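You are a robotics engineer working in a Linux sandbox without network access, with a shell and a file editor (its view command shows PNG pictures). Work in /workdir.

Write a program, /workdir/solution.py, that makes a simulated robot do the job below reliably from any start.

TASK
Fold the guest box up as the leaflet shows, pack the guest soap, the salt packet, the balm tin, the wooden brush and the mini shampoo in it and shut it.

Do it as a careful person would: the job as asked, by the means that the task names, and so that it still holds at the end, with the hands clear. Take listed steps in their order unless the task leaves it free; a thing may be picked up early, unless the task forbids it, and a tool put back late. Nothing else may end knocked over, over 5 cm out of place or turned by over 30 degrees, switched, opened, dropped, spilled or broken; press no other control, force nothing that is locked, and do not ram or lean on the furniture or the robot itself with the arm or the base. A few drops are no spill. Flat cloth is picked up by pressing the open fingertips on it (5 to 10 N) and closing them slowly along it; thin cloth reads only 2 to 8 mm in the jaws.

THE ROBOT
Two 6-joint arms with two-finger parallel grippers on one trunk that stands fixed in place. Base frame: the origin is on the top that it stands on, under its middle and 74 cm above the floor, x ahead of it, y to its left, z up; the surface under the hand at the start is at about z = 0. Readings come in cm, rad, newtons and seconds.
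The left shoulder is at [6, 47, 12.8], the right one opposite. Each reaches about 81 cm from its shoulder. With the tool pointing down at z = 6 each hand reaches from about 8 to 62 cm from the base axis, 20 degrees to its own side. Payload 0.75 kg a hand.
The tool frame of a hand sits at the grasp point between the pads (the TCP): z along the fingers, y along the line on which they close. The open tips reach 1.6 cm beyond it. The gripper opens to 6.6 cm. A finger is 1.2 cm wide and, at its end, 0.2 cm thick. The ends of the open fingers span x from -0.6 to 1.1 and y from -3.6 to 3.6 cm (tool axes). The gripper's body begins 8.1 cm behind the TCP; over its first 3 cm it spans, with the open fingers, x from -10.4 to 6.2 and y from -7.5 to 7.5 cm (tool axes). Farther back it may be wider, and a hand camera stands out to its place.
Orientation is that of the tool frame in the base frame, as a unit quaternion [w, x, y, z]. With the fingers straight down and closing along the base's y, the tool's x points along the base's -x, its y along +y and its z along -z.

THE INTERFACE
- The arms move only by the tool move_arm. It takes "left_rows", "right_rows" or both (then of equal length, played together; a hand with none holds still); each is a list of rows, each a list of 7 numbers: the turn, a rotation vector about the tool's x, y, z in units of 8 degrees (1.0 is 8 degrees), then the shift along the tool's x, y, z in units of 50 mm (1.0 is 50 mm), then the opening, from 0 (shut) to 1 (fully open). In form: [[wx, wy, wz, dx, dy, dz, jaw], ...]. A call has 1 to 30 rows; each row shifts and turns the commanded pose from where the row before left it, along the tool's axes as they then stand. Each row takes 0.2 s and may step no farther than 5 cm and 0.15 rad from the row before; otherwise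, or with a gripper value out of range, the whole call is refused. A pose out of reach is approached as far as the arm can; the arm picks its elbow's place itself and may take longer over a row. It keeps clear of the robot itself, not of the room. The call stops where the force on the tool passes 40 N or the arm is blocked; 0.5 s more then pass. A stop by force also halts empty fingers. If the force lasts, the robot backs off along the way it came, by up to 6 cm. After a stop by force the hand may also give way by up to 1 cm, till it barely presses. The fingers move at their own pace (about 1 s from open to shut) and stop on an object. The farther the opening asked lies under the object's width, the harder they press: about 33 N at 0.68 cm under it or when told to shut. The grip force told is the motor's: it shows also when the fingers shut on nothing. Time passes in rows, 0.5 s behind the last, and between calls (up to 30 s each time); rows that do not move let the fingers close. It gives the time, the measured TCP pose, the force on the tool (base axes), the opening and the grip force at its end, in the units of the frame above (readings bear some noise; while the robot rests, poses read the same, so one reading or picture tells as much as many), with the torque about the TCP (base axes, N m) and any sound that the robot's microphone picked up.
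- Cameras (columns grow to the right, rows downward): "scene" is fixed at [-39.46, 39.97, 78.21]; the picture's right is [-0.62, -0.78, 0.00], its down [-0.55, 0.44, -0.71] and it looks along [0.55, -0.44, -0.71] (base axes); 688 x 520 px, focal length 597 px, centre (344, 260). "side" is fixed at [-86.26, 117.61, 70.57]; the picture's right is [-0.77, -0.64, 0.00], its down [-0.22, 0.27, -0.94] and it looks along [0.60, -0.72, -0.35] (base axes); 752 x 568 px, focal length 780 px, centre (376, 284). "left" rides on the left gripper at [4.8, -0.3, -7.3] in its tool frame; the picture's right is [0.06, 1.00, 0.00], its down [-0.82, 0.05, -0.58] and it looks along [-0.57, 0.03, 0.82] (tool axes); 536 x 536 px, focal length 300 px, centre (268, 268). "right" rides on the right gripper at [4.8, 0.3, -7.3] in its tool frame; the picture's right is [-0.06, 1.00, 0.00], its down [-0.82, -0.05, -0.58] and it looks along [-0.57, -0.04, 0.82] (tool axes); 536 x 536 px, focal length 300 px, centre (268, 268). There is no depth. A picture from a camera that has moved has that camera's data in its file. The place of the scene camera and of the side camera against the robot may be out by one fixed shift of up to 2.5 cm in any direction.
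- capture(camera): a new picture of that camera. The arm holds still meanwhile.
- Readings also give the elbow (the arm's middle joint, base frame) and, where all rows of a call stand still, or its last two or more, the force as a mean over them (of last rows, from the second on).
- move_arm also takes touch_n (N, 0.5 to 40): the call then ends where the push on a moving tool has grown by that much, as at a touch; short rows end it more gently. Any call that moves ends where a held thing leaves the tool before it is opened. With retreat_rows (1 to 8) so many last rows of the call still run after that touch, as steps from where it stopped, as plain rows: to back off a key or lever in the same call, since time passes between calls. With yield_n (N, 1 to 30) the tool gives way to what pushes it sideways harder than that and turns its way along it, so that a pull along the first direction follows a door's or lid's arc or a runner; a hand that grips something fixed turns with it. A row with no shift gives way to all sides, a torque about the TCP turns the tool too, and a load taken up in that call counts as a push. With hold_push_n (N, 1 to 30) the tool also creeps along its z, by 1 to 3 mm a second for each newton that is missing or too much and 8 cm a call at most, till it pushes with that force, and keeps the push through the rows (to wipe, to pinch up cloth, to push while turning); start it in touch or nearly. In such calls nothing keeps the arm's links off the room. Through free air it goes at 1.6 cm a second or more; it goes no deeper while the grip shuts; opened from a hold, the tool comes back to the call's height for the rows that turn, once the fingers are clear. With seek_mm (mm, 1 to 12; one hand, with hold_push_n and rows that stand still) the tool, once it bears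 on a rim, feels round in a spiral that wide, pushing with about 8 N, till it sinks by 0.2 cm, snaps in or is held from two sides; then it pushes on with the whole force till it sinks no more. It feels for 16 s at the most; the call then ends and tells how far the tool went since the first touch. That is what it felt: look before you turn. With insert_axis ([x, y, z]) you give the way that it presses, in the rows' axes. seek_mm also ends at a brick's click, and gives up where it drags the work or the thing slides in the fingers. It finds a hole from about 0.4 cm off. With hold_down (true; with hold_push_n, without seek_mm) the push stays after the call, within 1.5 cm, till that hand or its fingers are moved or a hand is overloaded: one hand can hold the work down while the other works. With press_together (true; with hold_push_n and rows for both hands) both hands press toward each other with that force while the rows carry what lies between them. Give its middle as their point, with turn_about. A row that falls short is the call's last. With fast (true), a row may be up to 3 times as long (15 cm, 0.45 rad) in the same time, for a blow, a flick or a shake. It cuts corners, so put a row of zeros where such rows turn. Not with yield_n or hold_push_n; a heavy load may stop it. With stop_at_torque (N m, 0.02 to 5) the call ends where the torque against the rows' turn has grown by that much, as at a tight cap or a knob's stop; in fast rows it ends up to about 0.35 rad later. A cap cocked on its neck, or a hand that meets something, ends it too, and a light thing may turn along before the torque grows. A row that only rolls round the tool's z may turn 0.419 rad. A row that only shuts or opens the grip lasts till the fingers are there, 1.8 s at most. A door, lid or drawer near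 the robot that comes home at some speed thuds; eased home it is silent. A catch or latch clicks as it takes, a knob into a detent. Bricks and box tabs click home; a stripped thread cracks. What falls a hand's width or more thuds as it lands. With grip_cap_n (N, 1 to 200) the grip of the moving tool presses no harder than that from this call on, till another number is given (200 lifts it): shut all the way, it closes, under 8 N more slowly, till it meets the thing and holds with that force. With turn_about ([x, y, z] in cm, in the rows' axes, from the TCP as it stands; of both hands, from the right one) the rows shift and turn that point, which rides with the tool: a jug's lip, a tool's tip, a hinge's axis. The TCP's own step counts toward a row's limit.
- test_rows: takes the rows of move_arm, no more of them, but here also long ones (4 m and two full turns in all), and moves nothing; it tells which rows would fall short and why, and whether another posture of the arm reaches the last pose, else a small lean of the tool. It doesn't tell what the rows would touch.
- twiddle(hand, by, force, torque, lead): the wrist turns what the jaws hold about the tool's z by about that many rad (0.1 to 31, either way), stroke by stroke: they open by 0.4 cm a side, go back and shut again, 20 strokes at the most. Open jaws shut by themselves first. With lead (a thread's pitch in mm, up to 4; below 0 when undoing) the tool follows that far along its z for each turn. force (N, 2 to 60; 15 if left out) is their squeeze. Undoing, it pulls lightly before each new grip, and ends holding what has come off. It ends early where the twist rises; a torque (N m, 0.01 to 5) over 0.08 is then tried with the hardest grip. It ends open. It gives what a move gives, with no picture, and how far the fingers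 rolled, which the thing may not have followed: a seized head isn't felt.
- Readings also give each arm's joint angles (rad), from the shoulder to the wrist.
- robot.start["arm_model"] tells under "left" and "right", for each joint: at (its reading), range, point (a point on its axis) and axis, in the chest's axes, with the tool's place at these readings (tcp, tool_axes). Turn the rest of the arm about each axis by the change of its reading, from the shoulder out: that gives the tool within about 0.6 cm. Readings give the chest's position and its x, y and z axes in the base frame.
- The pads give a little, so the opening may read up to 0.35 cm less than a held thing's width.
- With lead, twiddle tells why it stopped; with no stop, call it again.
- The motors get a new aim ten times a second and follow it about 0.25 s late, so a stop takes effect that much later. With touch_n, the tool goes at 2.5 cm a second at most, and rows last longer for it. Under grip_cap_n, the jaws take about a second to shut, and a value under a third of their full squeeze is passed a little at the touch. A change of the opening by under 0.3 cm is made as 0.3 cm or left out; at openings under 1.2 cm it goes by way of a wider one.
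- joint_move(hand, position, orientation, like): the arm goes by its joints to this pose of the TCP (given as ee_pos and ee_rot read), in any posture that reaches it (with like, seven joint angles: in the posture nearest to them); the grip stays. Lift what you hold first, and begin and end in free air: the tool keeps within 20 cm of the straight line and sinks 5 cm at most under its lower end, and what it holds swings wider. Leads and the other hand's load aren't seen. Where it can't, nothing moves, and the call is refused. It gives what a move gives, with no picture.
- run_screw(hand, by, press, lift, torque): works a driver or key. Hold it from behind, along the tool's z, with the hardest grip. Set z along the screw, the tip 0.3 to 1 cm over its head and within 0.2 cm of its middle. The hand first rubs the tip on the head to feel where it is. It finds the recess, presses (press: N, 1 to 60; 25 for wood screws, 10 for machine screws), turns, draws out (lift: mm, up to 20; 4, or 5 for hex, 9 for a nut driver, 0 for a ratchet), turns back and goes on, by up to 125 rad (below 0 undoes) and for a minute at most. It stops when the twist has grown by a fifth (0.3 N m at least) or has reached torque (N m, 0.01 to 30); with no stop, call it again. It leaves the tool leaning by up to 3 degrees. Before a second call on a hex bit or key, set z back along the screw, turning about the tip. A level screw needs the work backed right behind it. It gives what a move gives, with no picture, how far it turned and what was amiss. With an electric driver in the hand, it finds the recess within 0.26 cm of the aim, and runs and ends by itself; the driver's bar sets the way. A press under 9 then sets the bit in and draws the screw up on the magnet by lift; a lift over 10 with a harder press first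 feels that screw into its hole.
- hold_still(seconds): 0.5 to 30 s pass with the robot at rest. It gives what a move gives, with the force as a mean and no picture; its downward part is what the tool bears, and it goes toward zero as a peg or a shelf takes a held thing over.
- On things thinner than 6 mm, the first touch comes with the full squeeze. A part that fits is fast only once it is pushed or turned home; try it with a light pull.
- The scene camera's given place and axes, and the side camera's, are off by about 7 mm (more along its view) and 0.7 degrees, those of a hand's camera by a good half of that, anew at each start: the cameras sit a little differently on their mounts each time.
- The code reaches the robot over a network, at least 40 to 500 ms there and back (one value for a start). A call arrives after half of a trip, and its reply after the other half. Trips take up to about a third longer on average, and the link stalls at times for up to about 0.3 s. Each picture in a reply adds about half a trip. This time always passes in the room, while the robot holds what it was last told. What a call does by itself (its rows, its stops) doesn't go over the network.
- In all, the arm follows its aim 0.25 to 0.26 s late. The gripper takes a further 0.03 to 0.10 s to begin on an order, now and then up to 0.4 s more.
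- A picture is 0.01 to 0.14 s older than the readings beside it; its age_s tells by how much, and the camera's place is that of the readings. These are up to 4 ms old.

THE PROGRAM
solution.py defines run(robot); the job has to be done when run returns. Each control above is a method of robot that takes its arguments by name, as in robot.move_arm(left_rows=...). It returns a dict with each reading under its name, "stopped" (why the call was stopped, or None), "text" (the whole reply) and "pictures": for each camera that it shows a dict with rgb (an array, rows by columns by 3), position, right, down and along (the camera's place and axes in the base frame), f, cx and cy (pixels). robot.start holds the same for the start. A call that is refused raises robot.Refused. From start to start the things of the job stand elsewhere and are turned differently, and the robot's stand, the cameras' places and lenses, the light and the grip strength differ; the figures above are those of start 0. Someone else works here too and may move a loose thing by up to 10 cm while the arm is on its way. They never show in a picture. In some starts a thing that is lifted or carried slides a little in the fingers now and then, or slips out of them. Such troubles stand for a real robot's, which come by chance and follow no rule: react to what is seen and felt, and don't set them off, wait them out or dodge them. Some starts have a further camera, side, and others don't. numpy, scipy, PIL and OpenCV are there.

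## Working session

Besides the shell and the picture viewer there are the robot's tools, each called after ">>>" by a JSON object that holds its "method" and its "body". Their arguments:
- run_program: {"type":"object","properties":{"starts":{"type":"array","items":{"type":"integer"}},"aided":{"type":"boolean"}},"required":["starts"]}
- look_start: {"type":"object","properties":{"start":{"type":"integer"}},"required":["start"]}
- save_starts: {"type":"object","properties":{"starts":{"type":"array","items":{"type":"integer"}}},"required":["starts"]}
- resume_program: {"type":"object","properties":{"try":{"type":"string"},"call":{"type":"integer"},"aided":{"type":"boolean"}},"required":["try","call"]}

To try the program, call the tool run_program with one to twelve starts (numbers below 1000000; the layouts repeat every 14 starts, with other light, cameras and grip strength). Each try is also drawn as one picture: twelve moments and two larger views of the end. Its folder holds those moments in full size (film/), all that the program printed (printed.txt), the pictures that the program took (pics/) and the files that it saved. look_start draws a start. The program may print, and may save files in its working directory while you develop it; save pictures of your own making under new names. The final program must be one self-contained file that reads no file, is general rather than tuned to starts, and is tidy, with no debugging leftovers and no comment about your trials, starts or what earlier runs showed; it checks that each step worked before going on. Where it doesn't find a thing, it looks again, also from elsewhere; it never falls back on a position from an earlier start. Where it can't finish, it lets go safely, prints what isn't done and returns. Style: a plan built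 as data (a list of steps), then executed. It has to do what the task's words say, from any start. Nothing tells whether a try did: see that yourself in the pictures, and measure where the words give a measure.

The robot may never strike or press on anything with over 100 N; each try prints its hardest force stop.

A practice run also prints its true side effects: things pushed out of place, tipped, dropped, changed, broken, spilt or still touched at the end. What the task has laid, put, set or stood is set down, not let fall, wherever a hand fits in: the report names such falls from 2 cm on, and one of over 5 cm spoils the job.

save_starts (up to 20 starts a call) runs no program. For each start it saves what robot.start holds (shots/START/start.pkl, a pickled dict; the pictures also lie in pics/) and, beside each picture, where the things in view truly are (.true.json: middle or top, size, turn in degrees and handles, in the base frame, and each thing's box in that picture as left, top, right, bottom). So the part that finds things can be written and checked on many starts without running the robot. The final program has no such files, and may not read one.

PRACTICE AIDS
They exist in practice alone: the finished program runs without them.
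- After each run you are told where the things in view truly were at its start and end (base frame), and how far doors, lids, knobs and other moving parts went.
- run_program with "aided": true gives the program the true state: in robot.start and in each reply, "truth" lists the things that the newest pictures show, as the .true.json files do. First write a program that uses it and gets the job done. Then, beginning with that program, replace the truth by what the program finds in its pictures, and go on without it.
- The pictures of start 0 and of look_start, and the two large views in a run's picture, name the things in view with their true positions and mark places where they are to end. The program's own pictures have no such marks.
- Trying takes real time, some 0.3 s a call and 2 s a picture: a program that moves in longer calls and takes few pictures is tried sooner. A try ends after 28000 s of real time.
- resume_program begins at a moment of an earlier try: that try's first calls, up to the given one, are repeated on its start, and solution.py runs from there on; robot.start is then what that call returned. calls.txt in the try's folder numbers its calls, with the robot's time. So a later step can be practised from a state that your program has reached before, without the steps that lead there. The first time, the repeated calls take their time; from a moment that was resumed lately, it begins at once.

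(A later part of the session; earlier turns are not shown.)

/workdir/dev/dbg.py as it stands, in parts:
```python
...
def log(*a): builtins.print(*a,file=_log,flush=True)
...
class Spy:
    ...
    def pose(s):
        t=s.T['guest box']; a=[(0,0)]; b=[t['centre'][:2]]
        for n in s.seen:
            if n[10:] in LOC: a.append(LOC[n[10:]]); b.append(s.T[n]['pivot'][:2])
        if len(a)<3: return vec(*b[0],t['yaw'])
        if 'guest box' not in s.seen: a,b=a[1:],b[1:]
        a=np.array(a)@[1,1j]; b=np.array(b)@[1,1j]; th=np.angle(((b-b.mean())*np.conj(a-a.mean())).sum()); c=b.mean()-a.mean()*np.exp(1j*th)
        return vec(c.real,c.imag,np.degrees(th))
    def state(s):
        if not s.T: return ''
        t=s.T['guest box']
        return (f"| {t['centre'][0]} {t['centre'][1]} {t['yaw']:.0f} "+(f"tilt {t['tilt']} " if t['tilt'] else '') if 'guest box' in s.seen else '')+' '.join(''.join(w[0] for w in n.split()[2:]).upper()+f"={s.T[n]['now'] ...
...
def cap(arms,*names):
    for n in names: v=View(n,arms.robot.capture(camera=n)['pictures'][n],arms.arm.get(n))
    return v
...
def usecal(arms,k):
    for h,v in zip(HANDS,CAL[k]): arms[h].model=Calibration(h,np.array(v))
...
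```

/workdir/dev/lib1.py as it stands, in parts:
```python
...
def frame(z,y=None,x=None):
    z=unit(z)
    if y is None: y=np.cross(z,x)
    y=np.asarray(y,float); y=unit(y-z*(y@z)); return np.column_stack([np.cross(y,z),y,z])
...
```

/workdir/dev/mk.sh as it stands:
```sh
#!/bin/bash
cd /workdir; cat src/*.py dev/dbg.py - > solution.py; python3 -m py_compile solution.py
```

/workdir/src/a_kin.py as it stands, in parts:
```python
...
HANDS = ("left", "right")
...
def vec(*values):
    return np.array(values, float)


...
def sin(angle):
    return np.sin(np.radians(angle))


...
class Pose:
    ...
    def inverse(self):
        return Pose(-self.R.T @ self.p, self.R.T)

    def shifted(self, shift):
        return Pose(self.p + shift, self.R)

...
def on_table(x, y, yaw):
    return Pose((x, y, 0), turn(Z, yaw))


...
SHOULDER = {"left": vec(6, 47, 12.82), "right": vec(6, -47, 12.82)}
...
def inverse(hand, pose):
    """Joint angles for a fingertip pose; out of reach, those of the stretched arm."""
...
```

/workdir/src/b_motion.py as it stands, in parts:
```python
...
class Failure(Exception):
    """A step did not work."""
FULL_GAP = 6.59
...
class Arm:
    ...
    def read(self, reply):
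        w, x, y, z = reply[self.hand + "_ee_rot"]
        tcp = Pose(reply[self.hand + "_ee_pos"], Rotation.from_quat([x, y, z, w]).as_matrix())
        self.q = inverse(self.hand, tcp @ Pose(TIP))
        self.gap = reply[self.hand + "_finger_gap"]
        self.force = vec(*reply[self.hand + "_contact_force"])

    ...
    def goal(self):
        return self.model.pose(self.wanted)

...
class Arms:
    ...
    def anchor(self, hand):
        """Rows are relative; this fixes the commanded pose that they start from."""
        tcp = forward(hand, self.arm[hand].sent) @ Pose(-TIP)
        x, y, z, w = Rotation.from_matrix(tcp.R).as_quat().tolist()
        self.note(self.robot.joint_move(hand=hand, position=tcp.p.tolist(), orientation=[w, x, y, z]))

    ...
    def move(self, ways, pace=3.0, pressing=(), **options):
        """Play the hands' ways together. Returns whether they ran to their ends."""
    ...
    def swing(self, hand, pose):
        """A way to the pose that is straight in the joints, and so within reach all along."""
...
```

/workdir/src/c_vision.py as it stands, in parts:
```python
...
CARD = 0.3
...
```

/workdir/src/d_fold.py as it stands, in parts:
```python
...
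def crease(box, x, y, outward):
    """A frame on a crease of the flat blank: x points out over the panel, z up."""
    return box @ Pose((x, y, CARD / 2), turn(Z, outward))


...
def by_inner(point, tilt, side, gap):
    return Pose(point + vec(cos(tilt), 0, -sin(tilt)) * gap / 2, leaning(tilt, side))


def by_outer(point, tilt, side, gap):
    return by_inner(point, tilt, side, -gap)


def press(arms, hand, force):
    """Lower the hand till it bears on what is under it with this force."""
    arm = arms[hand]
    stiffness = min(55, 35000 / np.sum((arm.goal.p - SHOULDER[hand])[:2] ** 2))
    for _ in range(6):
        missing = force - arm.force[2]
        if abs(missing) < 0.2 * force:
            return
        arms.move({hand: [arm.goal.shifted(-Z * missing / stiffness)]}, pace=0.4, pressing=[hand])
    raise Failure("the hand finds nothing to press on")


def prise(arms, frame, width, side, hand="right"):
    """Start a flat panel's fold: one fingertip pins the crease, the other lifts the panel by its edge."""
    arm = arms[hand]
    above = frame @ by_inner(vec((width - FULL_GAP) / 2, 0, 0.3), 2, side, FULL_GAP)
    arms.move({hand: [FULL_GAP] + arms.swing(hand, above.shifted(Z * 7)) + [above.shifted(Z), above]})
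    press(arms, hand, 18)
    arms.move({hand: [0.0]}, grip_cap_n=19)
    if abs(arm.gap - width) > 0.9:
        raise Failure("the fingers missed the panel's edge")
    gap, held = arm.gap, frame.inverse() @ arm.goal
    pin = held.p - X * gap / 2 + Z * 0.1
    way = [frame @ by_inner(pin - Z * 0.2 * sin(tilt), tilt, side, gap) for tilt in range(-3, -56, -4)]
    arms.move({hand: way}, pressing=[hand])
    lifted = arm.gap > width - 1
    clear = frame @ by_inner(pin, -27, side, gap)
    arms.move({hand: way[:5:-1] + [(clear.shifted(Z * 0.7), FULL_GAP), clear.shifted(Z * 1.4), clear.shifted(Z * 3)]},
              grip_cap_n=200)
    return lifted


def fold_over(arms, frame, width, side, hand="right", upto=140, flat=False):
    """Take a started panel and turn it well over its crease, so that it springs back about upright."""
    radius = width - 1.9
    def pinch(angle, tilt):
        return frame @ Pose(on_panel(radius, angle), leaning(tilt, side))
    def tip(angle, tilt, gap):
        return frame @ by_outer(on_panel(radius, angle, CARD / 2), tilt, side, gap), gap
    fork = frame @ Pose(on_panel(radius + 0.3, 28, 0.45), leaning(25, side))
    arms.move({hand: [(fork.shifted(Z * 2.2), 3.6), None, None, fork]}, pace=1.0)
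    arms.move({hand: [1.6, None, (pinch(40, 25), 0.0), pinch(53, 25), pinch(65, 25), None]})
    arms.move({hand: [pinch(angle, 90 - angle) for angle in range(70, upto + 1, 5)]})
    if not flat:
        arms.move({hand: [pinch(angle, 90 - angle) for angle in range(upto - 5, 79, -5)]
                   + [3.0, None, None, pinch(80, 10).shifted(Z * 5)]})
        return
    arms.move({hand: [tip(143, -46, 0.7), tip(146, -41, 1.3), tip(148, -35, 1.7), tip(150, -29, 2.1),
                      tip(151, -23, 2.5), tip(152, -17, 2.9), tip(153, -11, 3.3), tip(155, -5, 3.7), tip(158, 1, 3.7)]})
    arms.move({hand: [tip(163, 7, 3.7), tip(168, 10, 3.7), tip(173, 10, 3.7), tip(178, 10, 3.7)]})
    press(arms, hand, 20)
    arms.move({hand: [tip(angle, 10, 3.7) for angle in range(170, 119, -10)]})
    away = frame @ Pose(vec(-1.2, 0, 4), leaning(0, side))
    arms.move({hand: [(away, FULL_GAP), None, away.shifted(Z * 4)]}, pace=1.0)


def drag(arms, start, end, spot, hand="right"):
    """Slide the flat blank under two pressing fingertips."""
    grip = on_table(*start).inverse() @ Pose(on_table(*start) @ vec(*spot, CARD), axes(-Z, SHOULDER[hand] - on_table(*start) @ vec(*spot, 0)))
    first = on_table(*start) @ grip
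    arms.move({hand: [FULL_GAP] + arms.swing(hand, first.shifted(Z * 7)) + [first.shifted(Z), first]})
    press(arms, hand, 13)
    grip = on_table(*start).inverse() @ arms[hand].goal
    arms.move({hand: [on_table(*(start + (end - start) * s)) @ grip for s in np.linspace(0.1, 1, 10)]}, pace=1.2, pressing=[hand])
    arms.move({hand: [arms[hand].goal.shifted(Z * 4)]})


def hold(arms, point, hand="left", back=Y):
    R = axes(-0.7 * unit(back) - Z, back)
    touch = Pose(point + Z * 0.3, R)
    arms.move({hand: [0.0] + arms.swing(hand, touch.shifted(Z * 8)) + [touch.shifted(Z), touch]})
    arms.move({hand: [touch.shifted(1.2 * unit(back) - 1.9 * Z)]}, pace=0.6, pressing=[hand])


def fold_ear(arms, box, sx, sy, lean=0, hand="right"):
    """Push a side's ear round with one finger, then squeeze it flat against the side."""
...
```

```bash
cd /workdir && cut -c1-200 runs/026_start0/log.txt
```

```text
-- 22 18
#9 112s r at 2.39 -0.02 -0.06 err 0.0 -0.0 0.4 F -1 -7 22 M -0.25 0.74 0.07 gap 5.85 16 | 7.5 -20.9 -3 
#10 114s r at 2.30 -0.02 0.69 err 0.0 -0.0 0.4 F -4 -8 30 M -0.37 1.13 -0.04 gap 5.79 16 | 7.5 -20.9 -3 RS=17
#11 116s r at 2.04 0.16 0.97 err -0.1 0.2 0.0 F -1 -1 3 M 0.05 0.11 0.03 gap 3.93 0 | 7.6 -20.8 -3 RS=5
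| 7.2 -20.9 -4 RS=5
-- 26 22
#19 135s r at 2.30 -0.03 -0.07 err -0.1 -0.0 0.5 F -3 -6 28 M -0.31 0.70 -0.08 gap 5.87 19 | 7.3 -20.8 -3 RS=5
#20 137s r at 2.19 0.02 0.68 err -0.1 0.0 0.4 F -5 -10 33 M -0.44 1.25 -0.07 gap 5.79 18 | 7.3 -20.8 -3 RS=22
#21 139s r at 2.30 0.19 1.16 err 0.2 0.2 0.3 F 1 -4 17 M -0.01 0.49 -0.21 gap 4.98 20 | 7.1 -20.7 -3 RS=29
#22 142s r at 1.40 0.14 2.65 err 0.3 0.1 0.5 F 4 -1 17 M 0.07 0.20 0.06 gap 4.2 9 | 7.1 -20.7 -3 RS=62
| 6.4 -20.5 -3 RS=28
-- 30 26
#32 156s r at 2.15 0.17 -0.05 err -0.2 0.2 0.4 F -4 -5 29 M -0.36 0.80 0.07 gap 4.28 11 | 6.7 -20.5 -3 RS=32
#33 158s r at 2.08 0.18 0.52 err -0.2 0.2 0.4 F -6 -5 26 M -0.38 0.75 0.01 gap 4.18 8 | 6.7 -20.5 -3 RS=48
| 6.1 -20.3 -4 RS=28
-- 26 10
#41 178s r at 2.43 -0.06 -0.09 err 0.1 -0.1 0.5 F -1 4 25 M 0.37 0.71 -0.13 gap 5.99 9 | 6.1 -20.3 -4 RS=28
#42 180s r at 2.34 -0.09 0.68 err 0.0 -0.1 0.5 F -5 10 32 M 0.44 1.30 -0.04 gap 5.93 8 | 6.1 -20.3 -4 LS=16 RS=28
#43 182s r at 2.04 -0.27 0.97 err -0.1 -0.3 0.1 F -3 -1 6 M 0.10 0.14 0.06 gap 4.1 0 | 5.4 -20.1 -4 RS=28
| 6.0 -20.1 -4 RS=28
-- 26 13
#54 203s r at 2.39 -0.07 -0.09 err 0.0 -0.1 0.5 F -2 6 27 M 0.41 1.00 -0.18 gap 6.17 12 | 5.9 -20.1 -4 RS=28
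#55 206s r at 2.29 -0.07 0.69 err -0.0 -0.1 0.5 F -5 5 29 M 0.44 1.21 -0.16 gap 6.08 12 | 5.9 -20.1 -4 LS=18 RS=28
#56 208s r at 2.03 -0.16 0.99 err -0.1 -0.2 0.1 F -1 -0 6 M 0.09 0.09 0.05 gap 4.08 0 | 5.5 -20.1 -4 LS=9 RS=28
| 6.1 -20.2 -3 LS=9 RS=28
-- 26 16
#65 228s r at 2.39 0.01 -0.08 err 0.0 0.0 0.4 F -2 5 19 M 0.18 0.57 -0.06 gap 5.95 14 | 6.0 -20.2 -4 LS=10 RS=28
#66 230s r at 2.56 -0.01 0.65 err 0.3 -0.0 0.4 F -1 3 20 M 0.25 0.63 0.12 gap 4.98 14 | 6.2 -20.1 -3 LS=24 RS=28
#67 231s r at 2.34 -0.06 1.14 err 0.2 -0.1 0.2 F 2 2 6 M -0.04 0.34 0.07 gap 4.96 14 | 6.2 -20.1 -4 LS=36 RS=28
#68 233s r at 1.37 -0.05 2.53 err 0.3 -0.0 0.3 F 3 -1 13 M -0.10 0.24 -0.07 gap 4.37 13 | 6.2 -20.1 -4 LS=70 RS=28
| 6.7 -20.0 -3 LS=33 RS=28
```

```bash
cd /workdir && python3 - <<'EOF'
s=open('src/d_fold.py').read()
i=s.index('def press'); j=s.index('def fold_over')
s=s[:i]+'''def press(arms, hand, force):
    """Lower the hand till it bears on what is under it with this force."""
    arm = arms[hand]
    stiffness = min(55, 35000 / np.sum((arm.goal.p - SHOULDER[hand])[:2] ** 2))
    for _ in range(9):
        missing = force - arm.force[2]
        if abs(missing) < 2.5:
            return
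        arms.move({hand: [arm.goal.shifted(-Z * missing / stiffness)]}, pace=0.4, pressing=[hand])
    if arm.force[2] < force / 2:
        raise Failure("the hand finds nothing to press on")


def prise(arms, frame, width, side, hand="right", lodge=True, N=19, capn=16):
    """Start a flat panel's fold: one fingertip pins the crease, the other lifts the panel by its edge."""
    arm = arms[hand]
    above = frame @ by_inner(vec((width - FULL_GAP) / 2, 0, 0.3), 2.5, side, FULL_GAP)
    arms.move({hand: [FULL_GAP] + arms.swing(hand, above.shifted(Z * 7)) + [above.shifted(Z), above]})
    press(arms, hand, 7)
    arms.move({hand: [width - (0.35 if lodge else -0.3), None, None]})
    press(arms, hand, N)
    arms.move({hand: [width - 0.8, None, None]}, grip_cap_n=capn)
    gap, held = arm.gap, frame.inverse() @ arm.goal
    pin = held.p - X * gap / 2 + Z * 0.12
    way = [frame @ by_inner(pin - Z * 0.1 * sin(tilt), tilt, side, gap) for tilt in range(-3, -52, -6)]
    arms.move({hand: way}, pressing=[hand])
    lifted = arm.gap > width - 0.7
    clear = frame @ by_inner(pin, -27, side, gap)
    arms.move({hand: way[:3:-1] + [(clear.shifted(Z * 0.9), FULL_GAP), clear.shifted(Z * 1.6), clear.shifted(Z * 3)]},
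              grip_cap_n=200)
    return lifted


'''+s[j:]
open('src/d_fold.py','w').write(s)
EOF
dev/mk.sh <<'EOF'
def experiment(arms,spy):
    usecal(arms,0); arms.dig=2
    for h in HANDS: arms.anchor(h)
    for x,y,o,w,side,lodge in ((9.64,-2,0,5.31,-1,True),(-9.64,-2,180,5.31,1,False),(9.2,23,0,4.48,-1,True)):
      for k in range(3):
        F=crease(on_table(*spy.pose()),x,y,o); arms.dbgframe=F; log('--',x,y)
        if prise(arms,F,w,side,lodge=lodge): break
EOF
```

```text
(no output)
```

>>> {"method": "resume_program", "body": {"try": "024_start0", "call": 32, "aided": true}}

```text
start 0: the program ran to its end; ended at 183 s after 48 calls; force stops 0; side effects: guest box right dust is still touched; picture: runs/027_start0/film.png
truly, at the start (base frame, cm): guest box middle [6.9, -17.6, 0.2], turned -6.0 degrees; guest soap middle [36.8, -44.6, 1.1], turned 117.0 degrees; guest box inside top [6.9, -17.5, 0.3], turned -6.0 degrees; salt packet middle [38.5, 27.4, 1.1], turned -124.0 degrees; balm tin middle [25.6, -33.0, 1.0], turned 54.0 degrees; wooden brush middle [4.0, 30.7, 1.1], turned 99.0 degrees; mini shampoo middle [23.2, 28.4, 1.1], turned -113.0 degrees; guest box leaflet middle [38.9, -0.6, 13.3], turned -77.0 degrees; guest box right lid wing middle [20.5, 4.6, 0.2], turned to 0.0 degrees (shut 90.0, open 0.0); guest box right side middle [19.2, -18.9, 0.2], turned to 0.0 degrees (shut 90.0, open 0.0); guest box right front ear middle [18.0, -30.6, 0.2], turned to -0.0 degrees (shut 90.0, open 0.0); guest box right back ear middle [20.3, -7.2, 0.2], turned to 0.0 degrees (shut 90.0, open 0.0); guest box lid flap middle [10.3, 16.2, 0.2], turned to 0.0 degrees (shut 90.0, open 0.0); guest box lid middle [9.2, 5.4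, 0.2], turned to 0.0 degrees (shut 90.0, open 0.0); pocket tissue pack middle [54.0, 37.0, 5.3], turned -98.0 degrees; guest box front wall middle [5.7, -29.4, 0.2], turned to -0.0 degrees (shut 90.0, open 0.0)
truly, at the end (base frame, cm): guest box middle [7.8, -20.1, 0.2], turned -3.0 degrees; guest soap middle [36.8, -44.6, 1.1], turned 117.0 degrees; guest box inside top [7.8, -19.9, 0.3], turned -3.0 degrees; salt packet middle [38.5, 27.4, 1.1], turned -124.0 degrees; balm tin middle [25.6, -33.0, 1.0], turned 54.0 degrees; wooden brush middle [4.0, 30.7, 1.1], turned 99.0 degrees; mini shampoo middle [23.2, 28.4, 1.1], turned -113.0 degrees; guest box right lid wing middle [20.3, 2.8, 0.2], turned to 0.1 degrees (shut 90.0, open 0.0); guest box lid middle [9.0, 3.0, 0.2], turned to 0.0 degrees (shut 90.0, open 0.0); guest box right back ear middle [20.5, -8.9, 1.2], turned to 0.3 degrees (shut 90.0, open 0.0); guest box lid flap middle [9.5, 13.9, 0.2], turned to 0.2 degrees (shut 90.0, open 0.0); guest box back wall middle [8.4, -8.3, 0.2], turned to -0.0 degrees (shut 90.0, open 0.0); guest box leaflet middle [38.9, -0.6, 13.3], turned -77.0 degrees; guest box left lid wing middle [-2.3, 3.9, 0.2], turned to 0.0 degrees (shut 90.0, open 0.0); guest box right side middle [19.9, -20.7, 1.2], turned to 23.4 degrees (shut 90.0, open 0.0); guest box left back ear middle [-3.7, -7.7, 1.3], turned to 0.2 degrees (shut 90.0, open 0.0)
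truly, parts that move: guest box right lid wing turns from 90 (shut) to 0 (open) degrees: 0 at the start, 0 to 1.8 on the way, 0.1 at the end; guest box right side turns from 90 (shut) to 0 (open) degrees: 0 at the start, 0 to 53.1 on the way, 23.4 at the end; guest box right front ear turns from 90 (shut) to 0 (open) degrees: -0 at the start, -0 to 0.2 on the way, 0.1 at the end; guest box right back ear turns from 90 (shut) to 0 (open) degrees: 0 at the start, 0 to 0.3 on the way, 0.3 at the end; guest box lid flap turns from 90 (shut) to 0 (open) degrees: 0 at the start, 0 to 0.2 on the way, 0.2 at the end; guest box lid turns from 90 (shut) to 0 (open) degrees: 0 at the start, 0 to 0.1 on the way, 0 at the end; guest box front wall turns from 90 (shut) to 0 (open) degrees: -0 at the start, -0 to 0.3 on the way, 0.1 at the end; guest box left side turns from 90 (shut) to 0 (open) degrees: 0 at the start, 0 to 54.1 on the way, 24.2 at the end
```

```bash
cd /workdir && cut -c1-200 runs/027_start0/log.txt | grep -v "gap 6.59 0 | [0-9. -]*$"
```

```text
-- 9.64 -2
#6 100s r at 2.61 -0.11 -0.05 err -0.0 -0.1 0.0 F -1 -0 8 gap 5.15 5 | 7.4 -20.9 -3 
#7 101s r at 2.61 -0.11 -0.06 err -0.0 -0.1 0.3 F -1 -3 15 gap 5.15 5 | 7.4 -20.9 -3 
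#8 102s r at 2.61 -0.10 -0.07 err -0.0 -0.1 0.3 F -0 -6 20 gap 5.15 5 | 7.4 -20.9 -3 
#9 108s r at 2.63 -0.07 -0.07 err -0.0 -0.1 0.3 F -1 -7 24 gap 5.07 15 | 7.4 -20.9 -3 
#10 110s r at 1.66 0.08 2.14 err -0.1 0.1 0.4 F -4 -4 19 gap 4.98 14 | 7.4 -20.8 -3 RS=53
#11 112s r at 2.33 0.08 3.80 err -0.1 0.1 -0.1 F -0 -1 -2 gap 6.59 0 | 7.1 -20.7 -4 RS=24
-- -9.64 -2
#12 116s r at 2.74 -0.07 0.27 err 0.1 -0.1 0.1 F 0 -0 1 gap 6.59 0 | 7.1 -20.7 -4 RS=24
#13 116s r at 2.69 0.02 0.09 err 0.0 0.0 0.1 F 1 -1 1 gap 6.59 0 | 7.1 -20.7 -4 RS=24
#14 117s r at 2.70 0.03 -0.04 err 0.1 0.0 0.1 F 0 -1 1 gap 6.59 0 | 7.1 -20.7 -4 RS=24
#15 118s r at 2.72 0.04 -0.08 err 0.1 0.0 0.1 F -2 2 15 gap 6.57 0 | 7.1 -20.7 -4 RS=24
#16 119s r at 2.71 0.04 -0.08 err 0.1 0.0 -0.0 F -1 0 12 gap 6.57 0 | 7.1 -20.7 -4 RS=24
#17 120s r at 2.71 0.04 -0.08 err 0.1 0.0 -0.1 F 0 -1 7 gap 6.57 0 | 7.1 -20.7 -4 RS=24
#18 121s r at 2.60 -0.01 -0.09 err -0.1 -0.0 -0.2 F -0 -2 10 gap 5.81 8 | 7.0 -20.7 -4 RS=24
#19 122s r at 2.60 -0.01 -0.09 err -0.1 -0.0 0.0 F -2 0 16 gap 5.81 8 | 7.0 -20.7 -4 RS=24
#20 123s r at 2.60 -0.00 -0.09 err -0.1 -0.0 0.1 F -2 1 19 gap 5.81 8 | 7.0 -20.7 -4 RS=24
#21 129s r at 2.70 -0.01 -0.07 err 0.0 -0.0 0.1 F -0 3 17 gap 5.6 16 | 7.0 -20.7 -4 RS=24
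#22 132s r at 1.53 -0.01 2.01 err -0.1 -0.0 -0.2 F 1 -0 3 gap 4.58 0 | 6.9 -20.7 -4 RS=24
#23 134s r at 2.32 -0.07 4.15 err -0.0 -0.1 -0.0 F 1 -0 -1 gap 6.59 0 | 6.9 -20.6 -4 RS=24
-- -9.64 -2
#24 136s r at 2.70 -0.00 0.23 err 0.0 -0.0 0.1 F 0 -2 1 gap 6.59 0 | 6.9 -20.6 -4 RS=24
#25 137s r at 2.66 0.04 0.05 err 0.0 0.0 0.0 F -1 -0 1 gap 6.59 0 | 6.9 -20.6 -4 RS=24
#26 138s r at 2.67 0.00 -0.07 err 0.0 0.0 0.0 F -0 0 7 gap 6.59 0 | 6.9 -20.6 -4 RS=24
#27 140s r at 2.64 -0.03 -0.09 err -0.0 -0.0 0.0 F -0 0 12 gap 5.74 4 | 6.8 -20.6 -4 RS=24
#28 140s r at 2.64 -0.03 -0.09 err -0.0 -0.0 0.2 F -0 -0 14 gap 5.74 5 | 6.8 -20.6 -4 RS=24
#29 141s r at 2.64 -0.03 -0.09 err -0.0 -0.0 0.3 F -1 4 22 gap 5.76 5 | 6.8 -20.6 -4 RS=24
#30 142s r at 2.64 -0.03 -0.10 err -0.0 -0.0 0.2 F -1 2 21 gap 5.74 4 | 6.8 -20.6 -4 RS=24
#31 148s r at 2.66 -0.05 -0.09 err 0.0 -0.0 0.2 F -2 4 16 gap 5.66 14 | 6.8 -20.6 -4 RS=24
#32 151s r at 1.59 -0.03 1.99 err -0.0 -0.0 -0.1 F -0 0 5 gap 4.58 0 | 6.9 -20.6 -4 RS=23
#33 153s r at 2.33 0.02 4.03 err -0.0 0.0 -0.1 F 0 1 -2 gap 6.59 0 | 7.3 -20.5 -3 RS=23
-- -9.64 -2
#34 156s r at 2.68 -0.08 0.17 err 0.0 -0.1 0.0 F 1 -0 1 gap 6.59 0 | 7.3 -20.5 -3 RS=23
#35 156s r at 2.65 -0.01 0.03 err 0.0 -0.0 0.0 F -0 -0 2 gap 6.59 0 | 7.3 -20.5 -3 RS=23
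#36 157s r at 2.66 -0.03 -0.07 err 0.0 -0.0 0.0 F -1 -1 8 gap 6.59 0 | 7.3 -20.5 -3 RS=23
#37 159s r at 2.57 -0.07 -0.08 err -0.1 -0.1 0.0 F -0 -0 17 gap 5.93 10 | 7.1 -20.4 -3 RS=23
#38 165s r at 2.75 -0.06 -0.04 err 0.1 -0.1 0.1 F -1 0 14 gap 5.02 14 | 7.3 -20.4 -3 LS=2 RS=23
#39 167s r at 1.68 -0.13 2.15 err -0.0 -0.1 0.1 F -4 1 14 gap 4.96 16 | 7.3 -20.4 -3 LS=54 RS=23
#40 169s r at 2.43 0.15 4.09 err 0.1 0.1 -0.1 F 0 1 -1 gap 6.57 0 | 7.6 -20.3 -3 LS=24 RS=23
-- 9.2 23
#41 174s r at 2.21 -0.11 -0.07 err -0.0 -0.1 -0.2 F -1 -2 10 gap 6.55 0 | 7.6 -20.3 -3 RS=23
#42 174s r at 2.21 -0.11 -0.07 err -0.0 -0.1 -0.5 F -0 1 10 gap 6.55 0 | 7.6 -20.3 -3 RS=23
#43 175s r at 2.21 -0.11 -0.07 err -0.0 -0.1 -0.6 F -1 -3 4 gap 6.55 0 | 7.6 -20.3 -3 RS=23
#44 176s r at 2.20 -0.11 -0.07 err -0.0 -0.1 -0.4 F 0 1 9 gap 6.55 0 | 7.6 -20.3 -3 RS=23
#45 178s r at 2.11 -0.05 -0.03 err -0.1 -0.0 -0.4 F 0 2 8 gap 4.33 6 | 7.6 -20.3 -3 RLW=2 RS=23
#46 179s r at 2.13 0.01 -0.03 err -0.1 0.0 0.5 F -1 -4 17 gap 4.33 6 | 7.7 -20.3 -3 RLW=2 RS=23
#47 181s r at 2.25 0.03 -0.02 err 0.0 0.0 0.5 F -1 -5 15 gap 4.05 12 | 7.7 -20.3 -3 RLW=2 RS=23
   !! ["right hand out of reach, approached as far as the arm can: row 9 (row 9: the arm would meet the robot's body; short by 0.3 cm and 0.07 rad)"]
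#48 183s r at 1.64 0.24 1.54 err 0.0 0.0 0.0 F -0 1 8 gap 3.63 0 | 7.8 -20.1 -3 RS=23
FAIL stopped
```

```bash
cd /workdir && dev/mk.sh <<'EOF'
def experiment(arms,spy):
    usecal(arms,0); arms.dig=2; arms.quiet=1; A=arms['right']
    for h in HANDS: arms.anchor(h)
    for x0,y0,w in ((9.64,-2,5.31),(9.2,22,4.48)):
      first=True
      for x in [-4,-2,-1,-0.6,-0.4,-0.3,-0.2,-0.1,0,0.1,0.2,0.3,0.4,0.6,1,3,w-0.3,w,w+0.2,w+0.4,w+0.8]:
        F=crease(on_table(*spy.pose()),x0,y0,0)
        P=lambda z:F@by_inner(vec(x,0,z),-6,-1,FULL_GAP)
        arms.move({'right':(arms.swing('right',P(4)) if first else [])+[P(0.9),None,P(0.4),P(0),P(-0.3),None]},pace=1); first=False
        F=crease(on_table(*spy.pose()),x0,y0,0); T=F.inverse()@A.pose
        tip=T.p-T.R[:,1]*np.sign(T.R[0,1])*A.gap/2
        log(x,tip[[0,2]],round(A.force[2]))
        arms.move({'right':[P(0.9)]},pace=1)
      arms.move({'right':[P(4)]})
EOF
```

```text
(no output)
```

>>> {"method": "resume_program", "body": {"try": "024_start0", "call": 32, "aided": true}}

```text
start 0: the program ran to its end; ended at 232 s after 89 calls; force stops 0; side effects: none; picture: runs/028_start0/film.png
truly, at the start (base frame, cm): guest box middle [6.9, -17.6, 0.2], turned -6.0 degrees; guest soap middle [36.8, -44.6, 1.1], turned 117.0 degrees; guest box inside top [6.9, -17.5, 0.3], turned -6.0 degrees; salt packet middle [38.5, 27.4, 1.1], turned -124.0 degrees; balm tin middle [25.6, -33.0, 1.0], turned 54.0 degrees; wooden brush middle [4.0, 30.7, 1.1], turned 99.0 degrees; mini shampoo middle [23.2, 28.4, 1.1], turned -113.0 degrees; guest box leaflet middle [38.9, -0.6, 13.3], turned -77.0 degrees; guest box right lid wing middle [20.5, 4.6, 0.2], turned to 0.0 degrees (shut 90.0, open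 0.0); guest box right side middle [19.2, -18.9, 0.2], turned to 0.0 degrees (shut 90.0, open 0.0); guest box right front ear middle [18.0, -30.6, 0.2], turned to -0.0 degrees (shut 90.0, open 0.0); guest box right back ear middle [20.3, -7.2, 0.2], turned to 0.0 degrees (shut 90.0, open 0.0); guest box lid flap middle [10.3, 16.2, 0.2], turned to 0.0 degrees (shut 90.0, open 0.0); guest box lid middle [9.2, 5.4, 0.2], turned to 0.0 degrees (shut 90.0, open 0.0); pocket tissue pack middle [54.0, 37.0, 5.3], turned -98.0 degrees; guest box front wall middle [5.7, -29.4, 0.2], turned to -0.0 degrees (shut 90.0, open 0.0)
truly, at the end (base frame, cm): guest box middle [7.5, -20.6, 0.2], turned -3.0 degrees; guest soap middle [36.8, -44.6, 1.1], turned 117.0 degrees; guest box inside top [7.5, -20.4, 0.3], turned -3.0 degrees; salt packet middle [38.5, 27.4, 1.1], turned -124.0 degrees; balm tin middle [25.6, -33.0, 1.0], turned 54.0 degrees; wooden brush middle [4.0, 30.7, 1.1], turned 99.0 degrees; mini shampoo middle [23.2, 28.4, 1.1], turned -113.0 degrees; guest box right lid wing middle [20.0, 2.3, 0.2], turned to -0.2 degrees (shut 90.0, open 0.0); guest box leaflet middle [40.0, -0.5, 13.3], turned -79.0 degrees; guest box right back ear middle [20.4, -9.5, 0.2], turned to 0.2 degrees (shut 90.0, open 0.0); guest box lid middle [8.7, 2.5, 0.2], turned to -0.0 degrees (shut 90.0, open 0.0); guest box back wall middle [8.1, -8.8, 0.2], turned to 0.0 degrees (shut 90.0, open 0.0); guest box lid flap middle [9.3, 13.4, 0.2], turned to 0.1 degrees (shut 90.0, open 0.0); guest box right side middle [19.8, -21.2, 0.2], turned to 0.0 degrees (shut 90.0, open 0.0); guest box left lid wing middle [-2.5, 3.5, 0.2], turned to 0.0 degrees (shut 90.0, open 0.0); guest box left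 back ear middle [-4.2, -8.2, 0.2], turned to 0.2 degrees (shut 90.0, open 0.0)
truly, parts that move: guest box right lid wing turns from 90 (shut) to 0 (open) degrees: 0 at the start, -0.2 to 0.2 on the way, -0.2 at the end; guest box right side turns from 90 (shut) to 0 (open) degrees: 0 at the start, -0.2 to 0.2 on the way, 0 at the end; guest box right front ear turns from 90 (shut) to 0 (open) degrees: -0 at the start, -0 to 1.2 on the way, 1.2 at the end; guest box right back ear turns from 90 (shut) to 0 (open) degrees: 0 at the start, 0 to 0.2 on the way, 0.2 at the end; guest box lid flap turns from 90 (shut) to 0 (open) degrees: 0 at the start, 0 to 0.1 on the way, 0.1 at the end; guest box lid turns from 90 (shut) to 0 (open) degrees: 0 at the start, 0 to 0.1 on the way, -0 at the end; guest box front wall turns from 90 (shut) to 0 (open) degrees: -0 at the start, -0 to -0 on the way, 0 at the end; guest box left side turns from 90 (shut) to 0 (open) degrees: 0 at the start, 0 to 0 on the way, 0 at the end
```

```bash
cd /workdir && cut -c1-200 runs/028_start0/log.txt | paste - - -
```

```text
-4 [-3.92  0.1 ] 25	-2 [-2.    0.09] 29	-1 [-1.03  0.07] 24
-0.6 [-0.6   0.08] 29	-0.4 [-0.43  0.08] 25	-0.3 [-0.28  0.08] 26
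-0.2 [-0.15  0.09] 26	-0.1 [0.04 0.04] 21	0 [0.08 0.04] 33
0.1 [0.32 0.09] 28	0.2 [0.27 0.05] 27	0.3 [0.44 0.06] 28
0.4 [0.49 0.08] 30	0.6 [0.64 0.08] 31	1 [1.06 0.09] 32
3 [2.98 0.09] 30	5.01 [5.08 0.07] 30	5.31 [ 5.48 -0.19] 22
5.51 [ 5.61 -0.18] 17	5.71 [ 5.89 -0.17] 17	6.109999999999999 [ 6.26 -0.19] 22
-4 [-4.04  0.08] 18	-2 [-1.84  0.1 ] 18	-1 [-0.73  0.09] 18
-0.6 [-0.66  0.09] 18	-0.4 [-0.25  0.07] 17	-0.3 [-0.22  0.1 ] 17
-0.2 [0.   0.08] 16	-0.1 [-0.06  0.1 ] 17	0 [0.16 0.09] 19
0.1 [0.14 0.07] 17	0.2 [0.3  0.09] 18	0.3 [0.45 0.11] 18
0.4 [0.52 0.09] 18	0.6 [0.66 0.08] 17	1 [1.13 0.09] 13
3 [3.16 0.08] 16	4.180000000000001 [4.3  0.08] 14	4.48 [4.51 0.05] 16
4.680000000000001 [ 4.73 -0.17] 11	4.880000000000001 [ 5.   -0.18] 12	5.28 [ 5.34 -0.18] 8
```

```bash
cd /workdir && dev/mk.sh <<'EOF'
def prise2(arms, frame, width, side, f1, capn, hand="right"):
    arm = arms[hand]; arms.quiet=1; log('--',f1,capn)
    above = frame @ by_inner(vec(width - FULL_GAP+0.35, 0, 0.1), 2.5, side, FULL_GAP)
    arms.move({hand: [FULL_GAP] + arms.swing(hand, above.shifted(Z * 4)) + [above.shifted(Z), above]})
    press(arms, hand, 8)
    arms.move({hand: [width+0.3,None,None,None]})
    press(arms, hand, f1)
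    arms.move({hand: [width-0.7,None,None]}, grip_cap_n=capn)
    gap, held = arm.gap, frame.inverse() @ arm.goal
    pin = held.p - X * gap / 2 + Z * 0.12
    for tilt in range(0,-40,-3):
        arms.move({hand: [frame @ by_inner(pin, tilt, side, gap)]}, pressing=[hand])
        T=crease(on_table(*arms.robot.pose()),*arms.cr).inverse()@arm.pose; d=T.R[:,1]*np.sign(T.R[0,1])*arm.gap/2
        log(tilt,(T.p-d)[[0,2]],(T.p+d)[[0,2]],arm.gap,round(arms.reply[hand+'_grasp_force']),(frame.R.T@arm.force).round(),arms.robot.state())
        if arm.gap<width-0.6: break
    arms.move({hand: [(arm.goal.shifted(Z * 1.3), FULL_GAP), arm.goal.shifted(Z * 4)]},grip_cap_n=200)
    log(arms.robot.state())
def experiment(arms,spy):
    usecal(arms,0); arms.dbgM=1; arms.dig=2
    for h in HANDS: arms.anchor(h)
    for s,side,f1,c in ((1,-1,20,8),(-1,1,20,13)):
        arms.cr=(9.64*s,-2,0 if s>0 else 180)
        F=crease(on_table(*spy.pose()),*arms.cr); arms.dbgframe=F
        prise2(arms,F,5.31,side,f1,c)
EOF
```

```text
(no output)
```

>>> {"method": "resume_program", "body": {"try": "024_start0", "call": 32, "aided": true}}

```text
start 0: the program ran to its end; ended at 144 s after 39 calls; force stops 0; side effects: none; picture: runs/029_start0/film.png
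truly, at the start (base frame, cm): guest box middle [6.9, -17.6, 0.2], turned -6.0 degrees; guest soap middle [36.8, -44.6, 1.1], turned 117.0 degrees; guest box inside top [6.9, -17.5, 0.3], turned -6.0 degrees; salt packet middle [38.5, 27.4, 1.1], turned -124.0 degrees; balm tin middle [25.6, -33.0, 1.0], turned 54.0 degrees; wooden brush middle [4.0, 30.7, 1.1], turned 99.0 degrees; mini shampoo middle [23.2, 28.4, 1.1], turned -113.0 degrees; guest box leaflet middle [38.9, -0.6, 13.3], turned -77.0 degrees; guest box right lid wing middle [20.5, 4.6, 0.2], turned to 0.0 degrees (shut 90.0, open 0.0); guest box right side middle [19.2, -18.9, 0.2], turned to 0.0 degrees (shut 90.0, open 0.0); guest box right front ear middle [18.0, -30.6, 0.2], turned to -0.0 degrees (shut 90.0, open 0.0); guest box right back ear middle [20.3, -7.2, 0.2], turned to 0.0 degrees (shut 90.0, open 0.0); guest box lid flap middle [10.3, 16.2, 0.2], turned to 0.0 degrees (shut 90.0, open 0.0); guest box lid middle [9.2, 5.4, 0.2], turned to 0.0 degrees (shut 90.0, open 0.0); pocket tissue pack middle [54.0, 37.0, 5.3], turned -98.0 degrees; guest box front wall middle [5.7, -29.4, 0.2], turned to -0.0 degrees (shut 90.0, open 0.0)
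truly, at the end (base frame, cm): guest box middle [8.3, -20.8, 0.2], turned -3.0 degrees; guest soap middle [36.8, -44.6, 1.1], turned 117.0 degrees; guest box inside top [8.3, -20.7, 0.3], turned -3.0 degrees; salt packet middle [38.5, 27.4, 1.1], turned -124.0 degrees; balm tin middle [25.6, -33.0, 1.0], turned 54.0 degrees; wooden brush middle [4.0, 30.7, 1.1], turned 99.0 degrees; mini shampoo middle [23.2, 28.4, 1.1], turned -113.0 degrees; guest box left side middle [-4.0, -20.2, 0.4], turned to 5.9 degrees (shut 90.0, open 0.0); guest box left front ear middle [-4.5, -32.0, 0.4], turned to 0.0 degrees (shut 90.0, open 0.0); guest box left back ear middle [-3.4, -8.5, 0.4], turned to 0.2 degrees (shut 90.0, open 0.0); guest box front wall middle [7.7, -32.7, 0.2], turned to 0.0 degrees (shut 90.0, open 0.0); guest box back wall middle [8.9, -9.0, 0.2], turned to -0.0 degrees (shut 90.0, open 0.0); guest box wall top middle [7.6, -35.6, 0.2], turned to -0.0 degrees (shut 90.0, open 0.0); guest box inner wall middle [7.4, -38.6, 0.2], turned to -0.0 degrees (shut 90.0, open 0.0); guest box right side middle [20.6, -21.4, 0.2], turned to 0.2 degrees (shut 90.0, open 0.0); guest box left lid wing middle [-1.8, 3.2, 0.2], turned to 0.0 degrees (shut 90.0, open 0.0)
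truly, parts that move: guest box right lid wing turns from 90 (shut) to 0 (open) degrees: 0 at the start, 0 to 0.1 on the way, 0.1 at the end; guest box right side turns from 90 (shut) to 0 (open) degrees: 0 at the start, 0 to 12.7 on the way, 0.2 at the end; guest box right front ear turns from 90 (shut) to 0 (open) degrees: -0 at the start, -0 to -0 on the way, 0 at the end; guest box right back ear turns from 90 (shut) to 0 (open) degrees: 0 at the start, 0 to 0.2 on the way, 0.2 at the end; guest box lid flap turns from 90 (shut) to 0 (open) degrees: 0 at the start, 0 to 0 on the way, 0 at the end; guest box lid turns from 90 (shut) to 0 (open) degrees: 0 at the start, 0 to 0 on the way, 0 at the end; guest box front wall turns from 90 (shut) to 0 (open) degrees: -0 at the start, -0 to 0.1 on the way, 0 at the end; guest box left side turns from 90 (shut) to 0 (open) degrees: 0 at the start, 0 to 22.8 on the way, 5.9 at the end
```

```bash
cd /workdir && cut -c1-200 runs/029_start0/log.txt
```

```text
-- 20 8
0 [-0.71  0.06] [ 5.12 -0.01] 5.83 8 [-0. -4. 24.] | 7.5 -21.0 -3 RS=2
-3 [-0.68  0.07] [5.12 0.36] 5.81 8 [-0. -5. 24.] | 7.5 -20.9 -3 RS=6
-6 [-0.68  0.09] [5.1  0.66] 5.81 8 [-1. -6. 25.] | 7.5 -20.9 -3 RS=9
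-9 [-0.67  0.09] [5.05 0.95] 5.79 7 [-1. -5. 22.] | 7.5 -20.9 -3 RS=13
-12 [-0.71  0.12] [4.76 1.25] 5.59 0 [-3. -4. 22.] | 7.5 -20.9 -3 
-15 [-0.68  0.11] [3.93 1.34] 4.77 0 [-3. -2. 10.] | 7.7 -20.9 -3 
-18 [-0.69  0.11] [3.86 1.53] 4.77 0 [-4. -4. 16.] | 7.8 -20.9 -3 
-21 [-0.68  0.12] [3.77 1.79] 4.75 0 [-2. -1. 10.] | 7.8 -20.9 -3 
-24 [-0.65  0.15] [3.69 2.01] 4.73 0 [-2. -3. 11.] | 7.8 -20.8 -3 
-27 [-0.66  0.17] [3.57 2.28] 4.73 0 [-2. -2. 11.] | 7.8 -20.8 -3 
-30 [-0.67  0.19] [3.44 2.52] 4.73 0 [-0.  1.  4.] | 7.8 -20.8 -3 
-33 [-0.66  0.2 ] [3.31 2.74] 4.71 0 [0. 1. 8.] | 7.8 -20.8 -3 
-36 [-0.67  0.18] [3.16 2.92] 4.71 0 [-1. -1.  9.] | 7.8 -20.8 -3 
-39 [-0.66  0.18] [3.03 3.11] 4.71 0 [-0.  1.  7.] | 7.8 -20.8 -3 
| 7.5 -20.8 -3 
-- 20 13
0 [-0.45  0.07] [5.34 0.03] 5.79 12 [-0.  5. 25.] | 7.5 -20.8 -3 LS=3
-3 [-0.47  0.07] [5.32 0.33] 5.79 12 [-0.  6. 26.] | 7.5 -20.8 -4 LS=6
-6 [-0.47  0.06] [5.28 0.62] 5.78 12 [-2.  6. 26.] | 7.5 -20.8 -4 LS=9
-9 [-0.47  0.05] [5.23 0.91] 5.76 11 [-3.  6. 26.] | 7.5 -20.8 -4 LS=12
-12 [-0.49  0.06] [5.13 1.24] 5.74 10 [-3.  8. 28.] | 7.5 -20.8 -4 LS=16
-15 [-0.46  0.1 ] [5.07 1.58] 5.72 13 [-2.  6. 26.] | 7.5 -20.8 -4 LS=20
-18 [-0.46  0.09] [4.95 1.82] 5.68 12 [-4.  8. 27.] | 7.5 -20.8 -4 LS=23
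-21 [0.31 0.09] [4.83 1.85] 4.85 0 [ 2.  1. 12.] | 7.7 -20.7 -3 LS=6
-24 [0.33 0.1 ] [4.41 1.9 ] 4.46 0 [1. 2. 8.] | 7.6 -20.7 -3 LS=6
| 8.3 -20.8 -3 LS=6
```

```bash
cd /workdir && python3 - <<'EOF'
s=open('src/d_fold.py').read()
i=s.index('def prise'); j=s.index('def fold_over')
s=s[:i]+'''def prise(arms, frame, width, side, hand="right", N=21, capn=12):
    """Start a flat panel's fold: one fingertip pins the card, the other lifts the panel by its edge."""
    arm = arms[hand]
    opening = min(FULL_GAP, width + 1.3)
    above = frame @ by_outer(vec(width + 0.45, 0, -0.1), 2.5, side, opening)
    arms.move({hand: [opening] + arms.swing(hand, above.shifted(Z * 7)) + [above.shifted(Z), above]})
    press(arms, hand, 7)
    arms.move({hand: [opening - 0.9, None, None]})
    press(arms, hand, N)
    arms.move({hand: [width - 0.8, None, None]}, grip_cap_n=capn)
    gap, held = arm.gap, frame.inverse() @ arm.goal
    pin = held.p - X * (gap / 2 + 0.4) + Z * 0.12
    way = [frame @ by_inner(pin + X * max(tilt, -30) / 50, tilt, side, gap) for tilt in range(2, -47, -4)]
    arms.move({hand: way})
    lifted = arm.gap > width - 0.6
    clear = frame @ by_inner(pin - X * 0.6, -22, side, gap)
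    arms.move({hand: way[:5:-1] + [(clear.shifted(Z * 0.9), FULL_GAP), clear.shifted(Z * 1.6), clear.shifted(Z * 3)]},
              grip_cap_n=200)
    return lifted


'''+s[j:]
s=s.replace('press(arms, hand, 13)','press(arms, hand, 14)').replace('np.linspace(0.1, 1, 10)]}, pace=1.2, pressing=[hand])','np.linspace(0.1, 1, 10)]}, pace=1.2)')
open('src/d_fold.py','w').write(s)
s=open('dev/dbg.py').read()
s+='''
_press=press
def press(arms,hand,force):
    q=getattr(arms,'quiet',0); arms.quiet=1
    try: _press(arms,hand,force)
    finally: arms.quiet=q
'''
open('dev/dbg.py','w').write(s)
EOF
dev/mk.sh <<'EOF'
def experiment(arms,spy):
    usecal(arms,0)
    for h in HANDS: arms.anchor(h)
    drag(arms,spy.pose(),vec(6.5,-22.5,0),(0,0))
    for s,side in ((1,-1),(-1,1)):
        for op in (prise,fold_over):
            F=crease(on_table(*spy.pose()),9.64*s,-2,0 if s>0 else 180); arms.dbgframe=F
            op(arms,F,5.31,side)
    cap(arms,'scene')
    arms.dbgframe=B=on_table(*spy.pose())
    hold(arms,B@vec(7.5,27,CARD))
    for sx,sy,lean in ((-1,-1,0),(1,-1,0),(1,1,0),(-1,1,25)):
        arms.dbgframe=B=on_table(*spy.pose())
        fold_ear(arms,B,sx,sy,lean)
    cap(arms,'scene')
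EOF
```

```text
(no output)
```

>>> {"method": "resume_program", "body": {"try": "007_start0", "call": 25, "aided": true}}

```text
start 0: the program ran to its end; ended at 204 s after 53 calls; force stops 0; side effects: guest box lid is still touched; picture: runs/030_start0/film.png
truly, at the start (base frame, cm): guest box middle [6.9, -17.6, 0.2], turned -6.0 degrees; guest soap middle [36.8, -44.6, 1.1], turned 117.0 degrees; guest box inside top [6.9, -17.5, 0.3], turned -6.0 degrees; salt packet middle [38.5, 27.4, 1.1], turned -124.0 degrees; balm tin middle [25.6, -33.0, 1.0], turned 54.0 degrees; wooden brush middle [4.0, 30.7, 1.1], turned 99.0 degrees; mini shampoo middle [23.2, 28.4, 1.1], turned -113.0 degrees; guest box leaflet middle [38.9, -0.6, 13.3], turned -77.0 degrees; guest box right lid wing middle [20.5, 4.6, 0.2], turned to 0.0 degrees (shut 90.0, open 0.0); guest box right side middle [19.2, -18.9, 0.2], turned to 0.0 degrees (shut 90.0, open 0.0); guest box right front ear middle [18.0, -30.6, 0.2], turned to -0.0 degrees (shut 90.0, open 0.0); guest box right back ear middle [20.3, -7.2, 0.2], turned to 0.0 degrees (shut 90.0, open 0.0); guest box lid flap middle [10.3, 16.2, 0.2], turned to 0.0 degrees (shut 90.0, open 0.0); guest box lid middle [9.2, 5.4, 0.2], turned to 0.0 degrees (shut 90.0, open 0.0); pocket tissue pack middle [54.0, 37.0, 5.3], turned -98.0 degrees; guest box front wall middle [5.7, -29.4, 0.2], turned to -0.0 degrees (shut 90.0, open 0.0)
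truly, at the end (base frame, cm): guest box middle [6.9, -18.2, 0.2], turned -5.0 degrees; guest soap middle [36.8, -44.6, 1.1], turned 117.0 degrees; guest box inside top [7.0, -18.1, 0.3], turned -5.0 degrees; salt packet middle [38.5, 27.4, 1.1], turned -124.0 degrees; balm tin middle [25.6, -33.0, 1.0], turned 54.0 degrees; wooden brush middle [4.0, 30.7, 1.1], turned 99.0 degrees; mini shampoo middle [23.2, 28.4, 1.1], turned -113.0 degrees; guest box right lid wing middle [20.2, 4.2, 0.2], turned to 0.2 degrees (shut 90.0, open 0.0); guest box lid middle [9.0, 4.8, 0.2], turned to 0.0 degrees (shut 90.0, open 0.0); guest box lid flap middle [9.9, 15.6, 0.2], turned to 0.2 degrees (shut 90.0, open 0.0); guest box left back ear middle [-4.3, -5.4, 0.3], turned to 0.1 degrees (shut 90.0, open 0.0); guest box back wall middle [8.0, -6.4, 0.2], turned to -0.0 degrees (shut 90.0, open 0.0); guest box left lid wing middle [-2.2, 6.1, 0.2], turned to 0.1 degrees (shut 90.0, open 0.0); guest box right back ear middle [20.2, -7.6, 0.2], turned to 0.0 degrees (shut 90.0, open 0.0); guest box left side middle [-5.3, -17.2, 0.3], turned to 3.6 degrees (shut 90.0, open 0.0); guest box leaflet middle [38.9, -0.6, 13.3], turned -77.0 degrees
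truly, parts that move: guest box right lid wing turns from 90 (shut) to 0 (open) degrees: 0 at the start, 0 to 0.2 on the way, 0.2 at the end; guest box right side turns from 90 (shut) to 0 (open) degrees: 0 at the start, 0 to 0.2 on the way, 0.1 at the end; guest box right front ear turns from 90 (shut) to 0 (open) degrees: -0 at the start, -0 to -0 on the way, 0 at the end; guest box right back ear turns from 90 (shut) to 0 (open) degrees: 0 at the start, 0 to 0 on the way, 0 at the end; guest box lid flap turns from 90 (shut) to 0 (open) degrees: 0 at the start, 0 to 0.2 on the way, 0.2 at the end; guest box lid turns from 90 (shut) to 0 (open) degrees: 0 at the start, 0 to 0 on the way, 0 at the end; guest box front wall turns from 90 (shut) to 0 (open) degrees: -0 at the start, -0 to 0.1 on the way, 0 at the end; guest box wall top turns from 90 (shut) to 0 (open) degrees: -0 at the start, -0 to -0 on the way, -0 at the end
```

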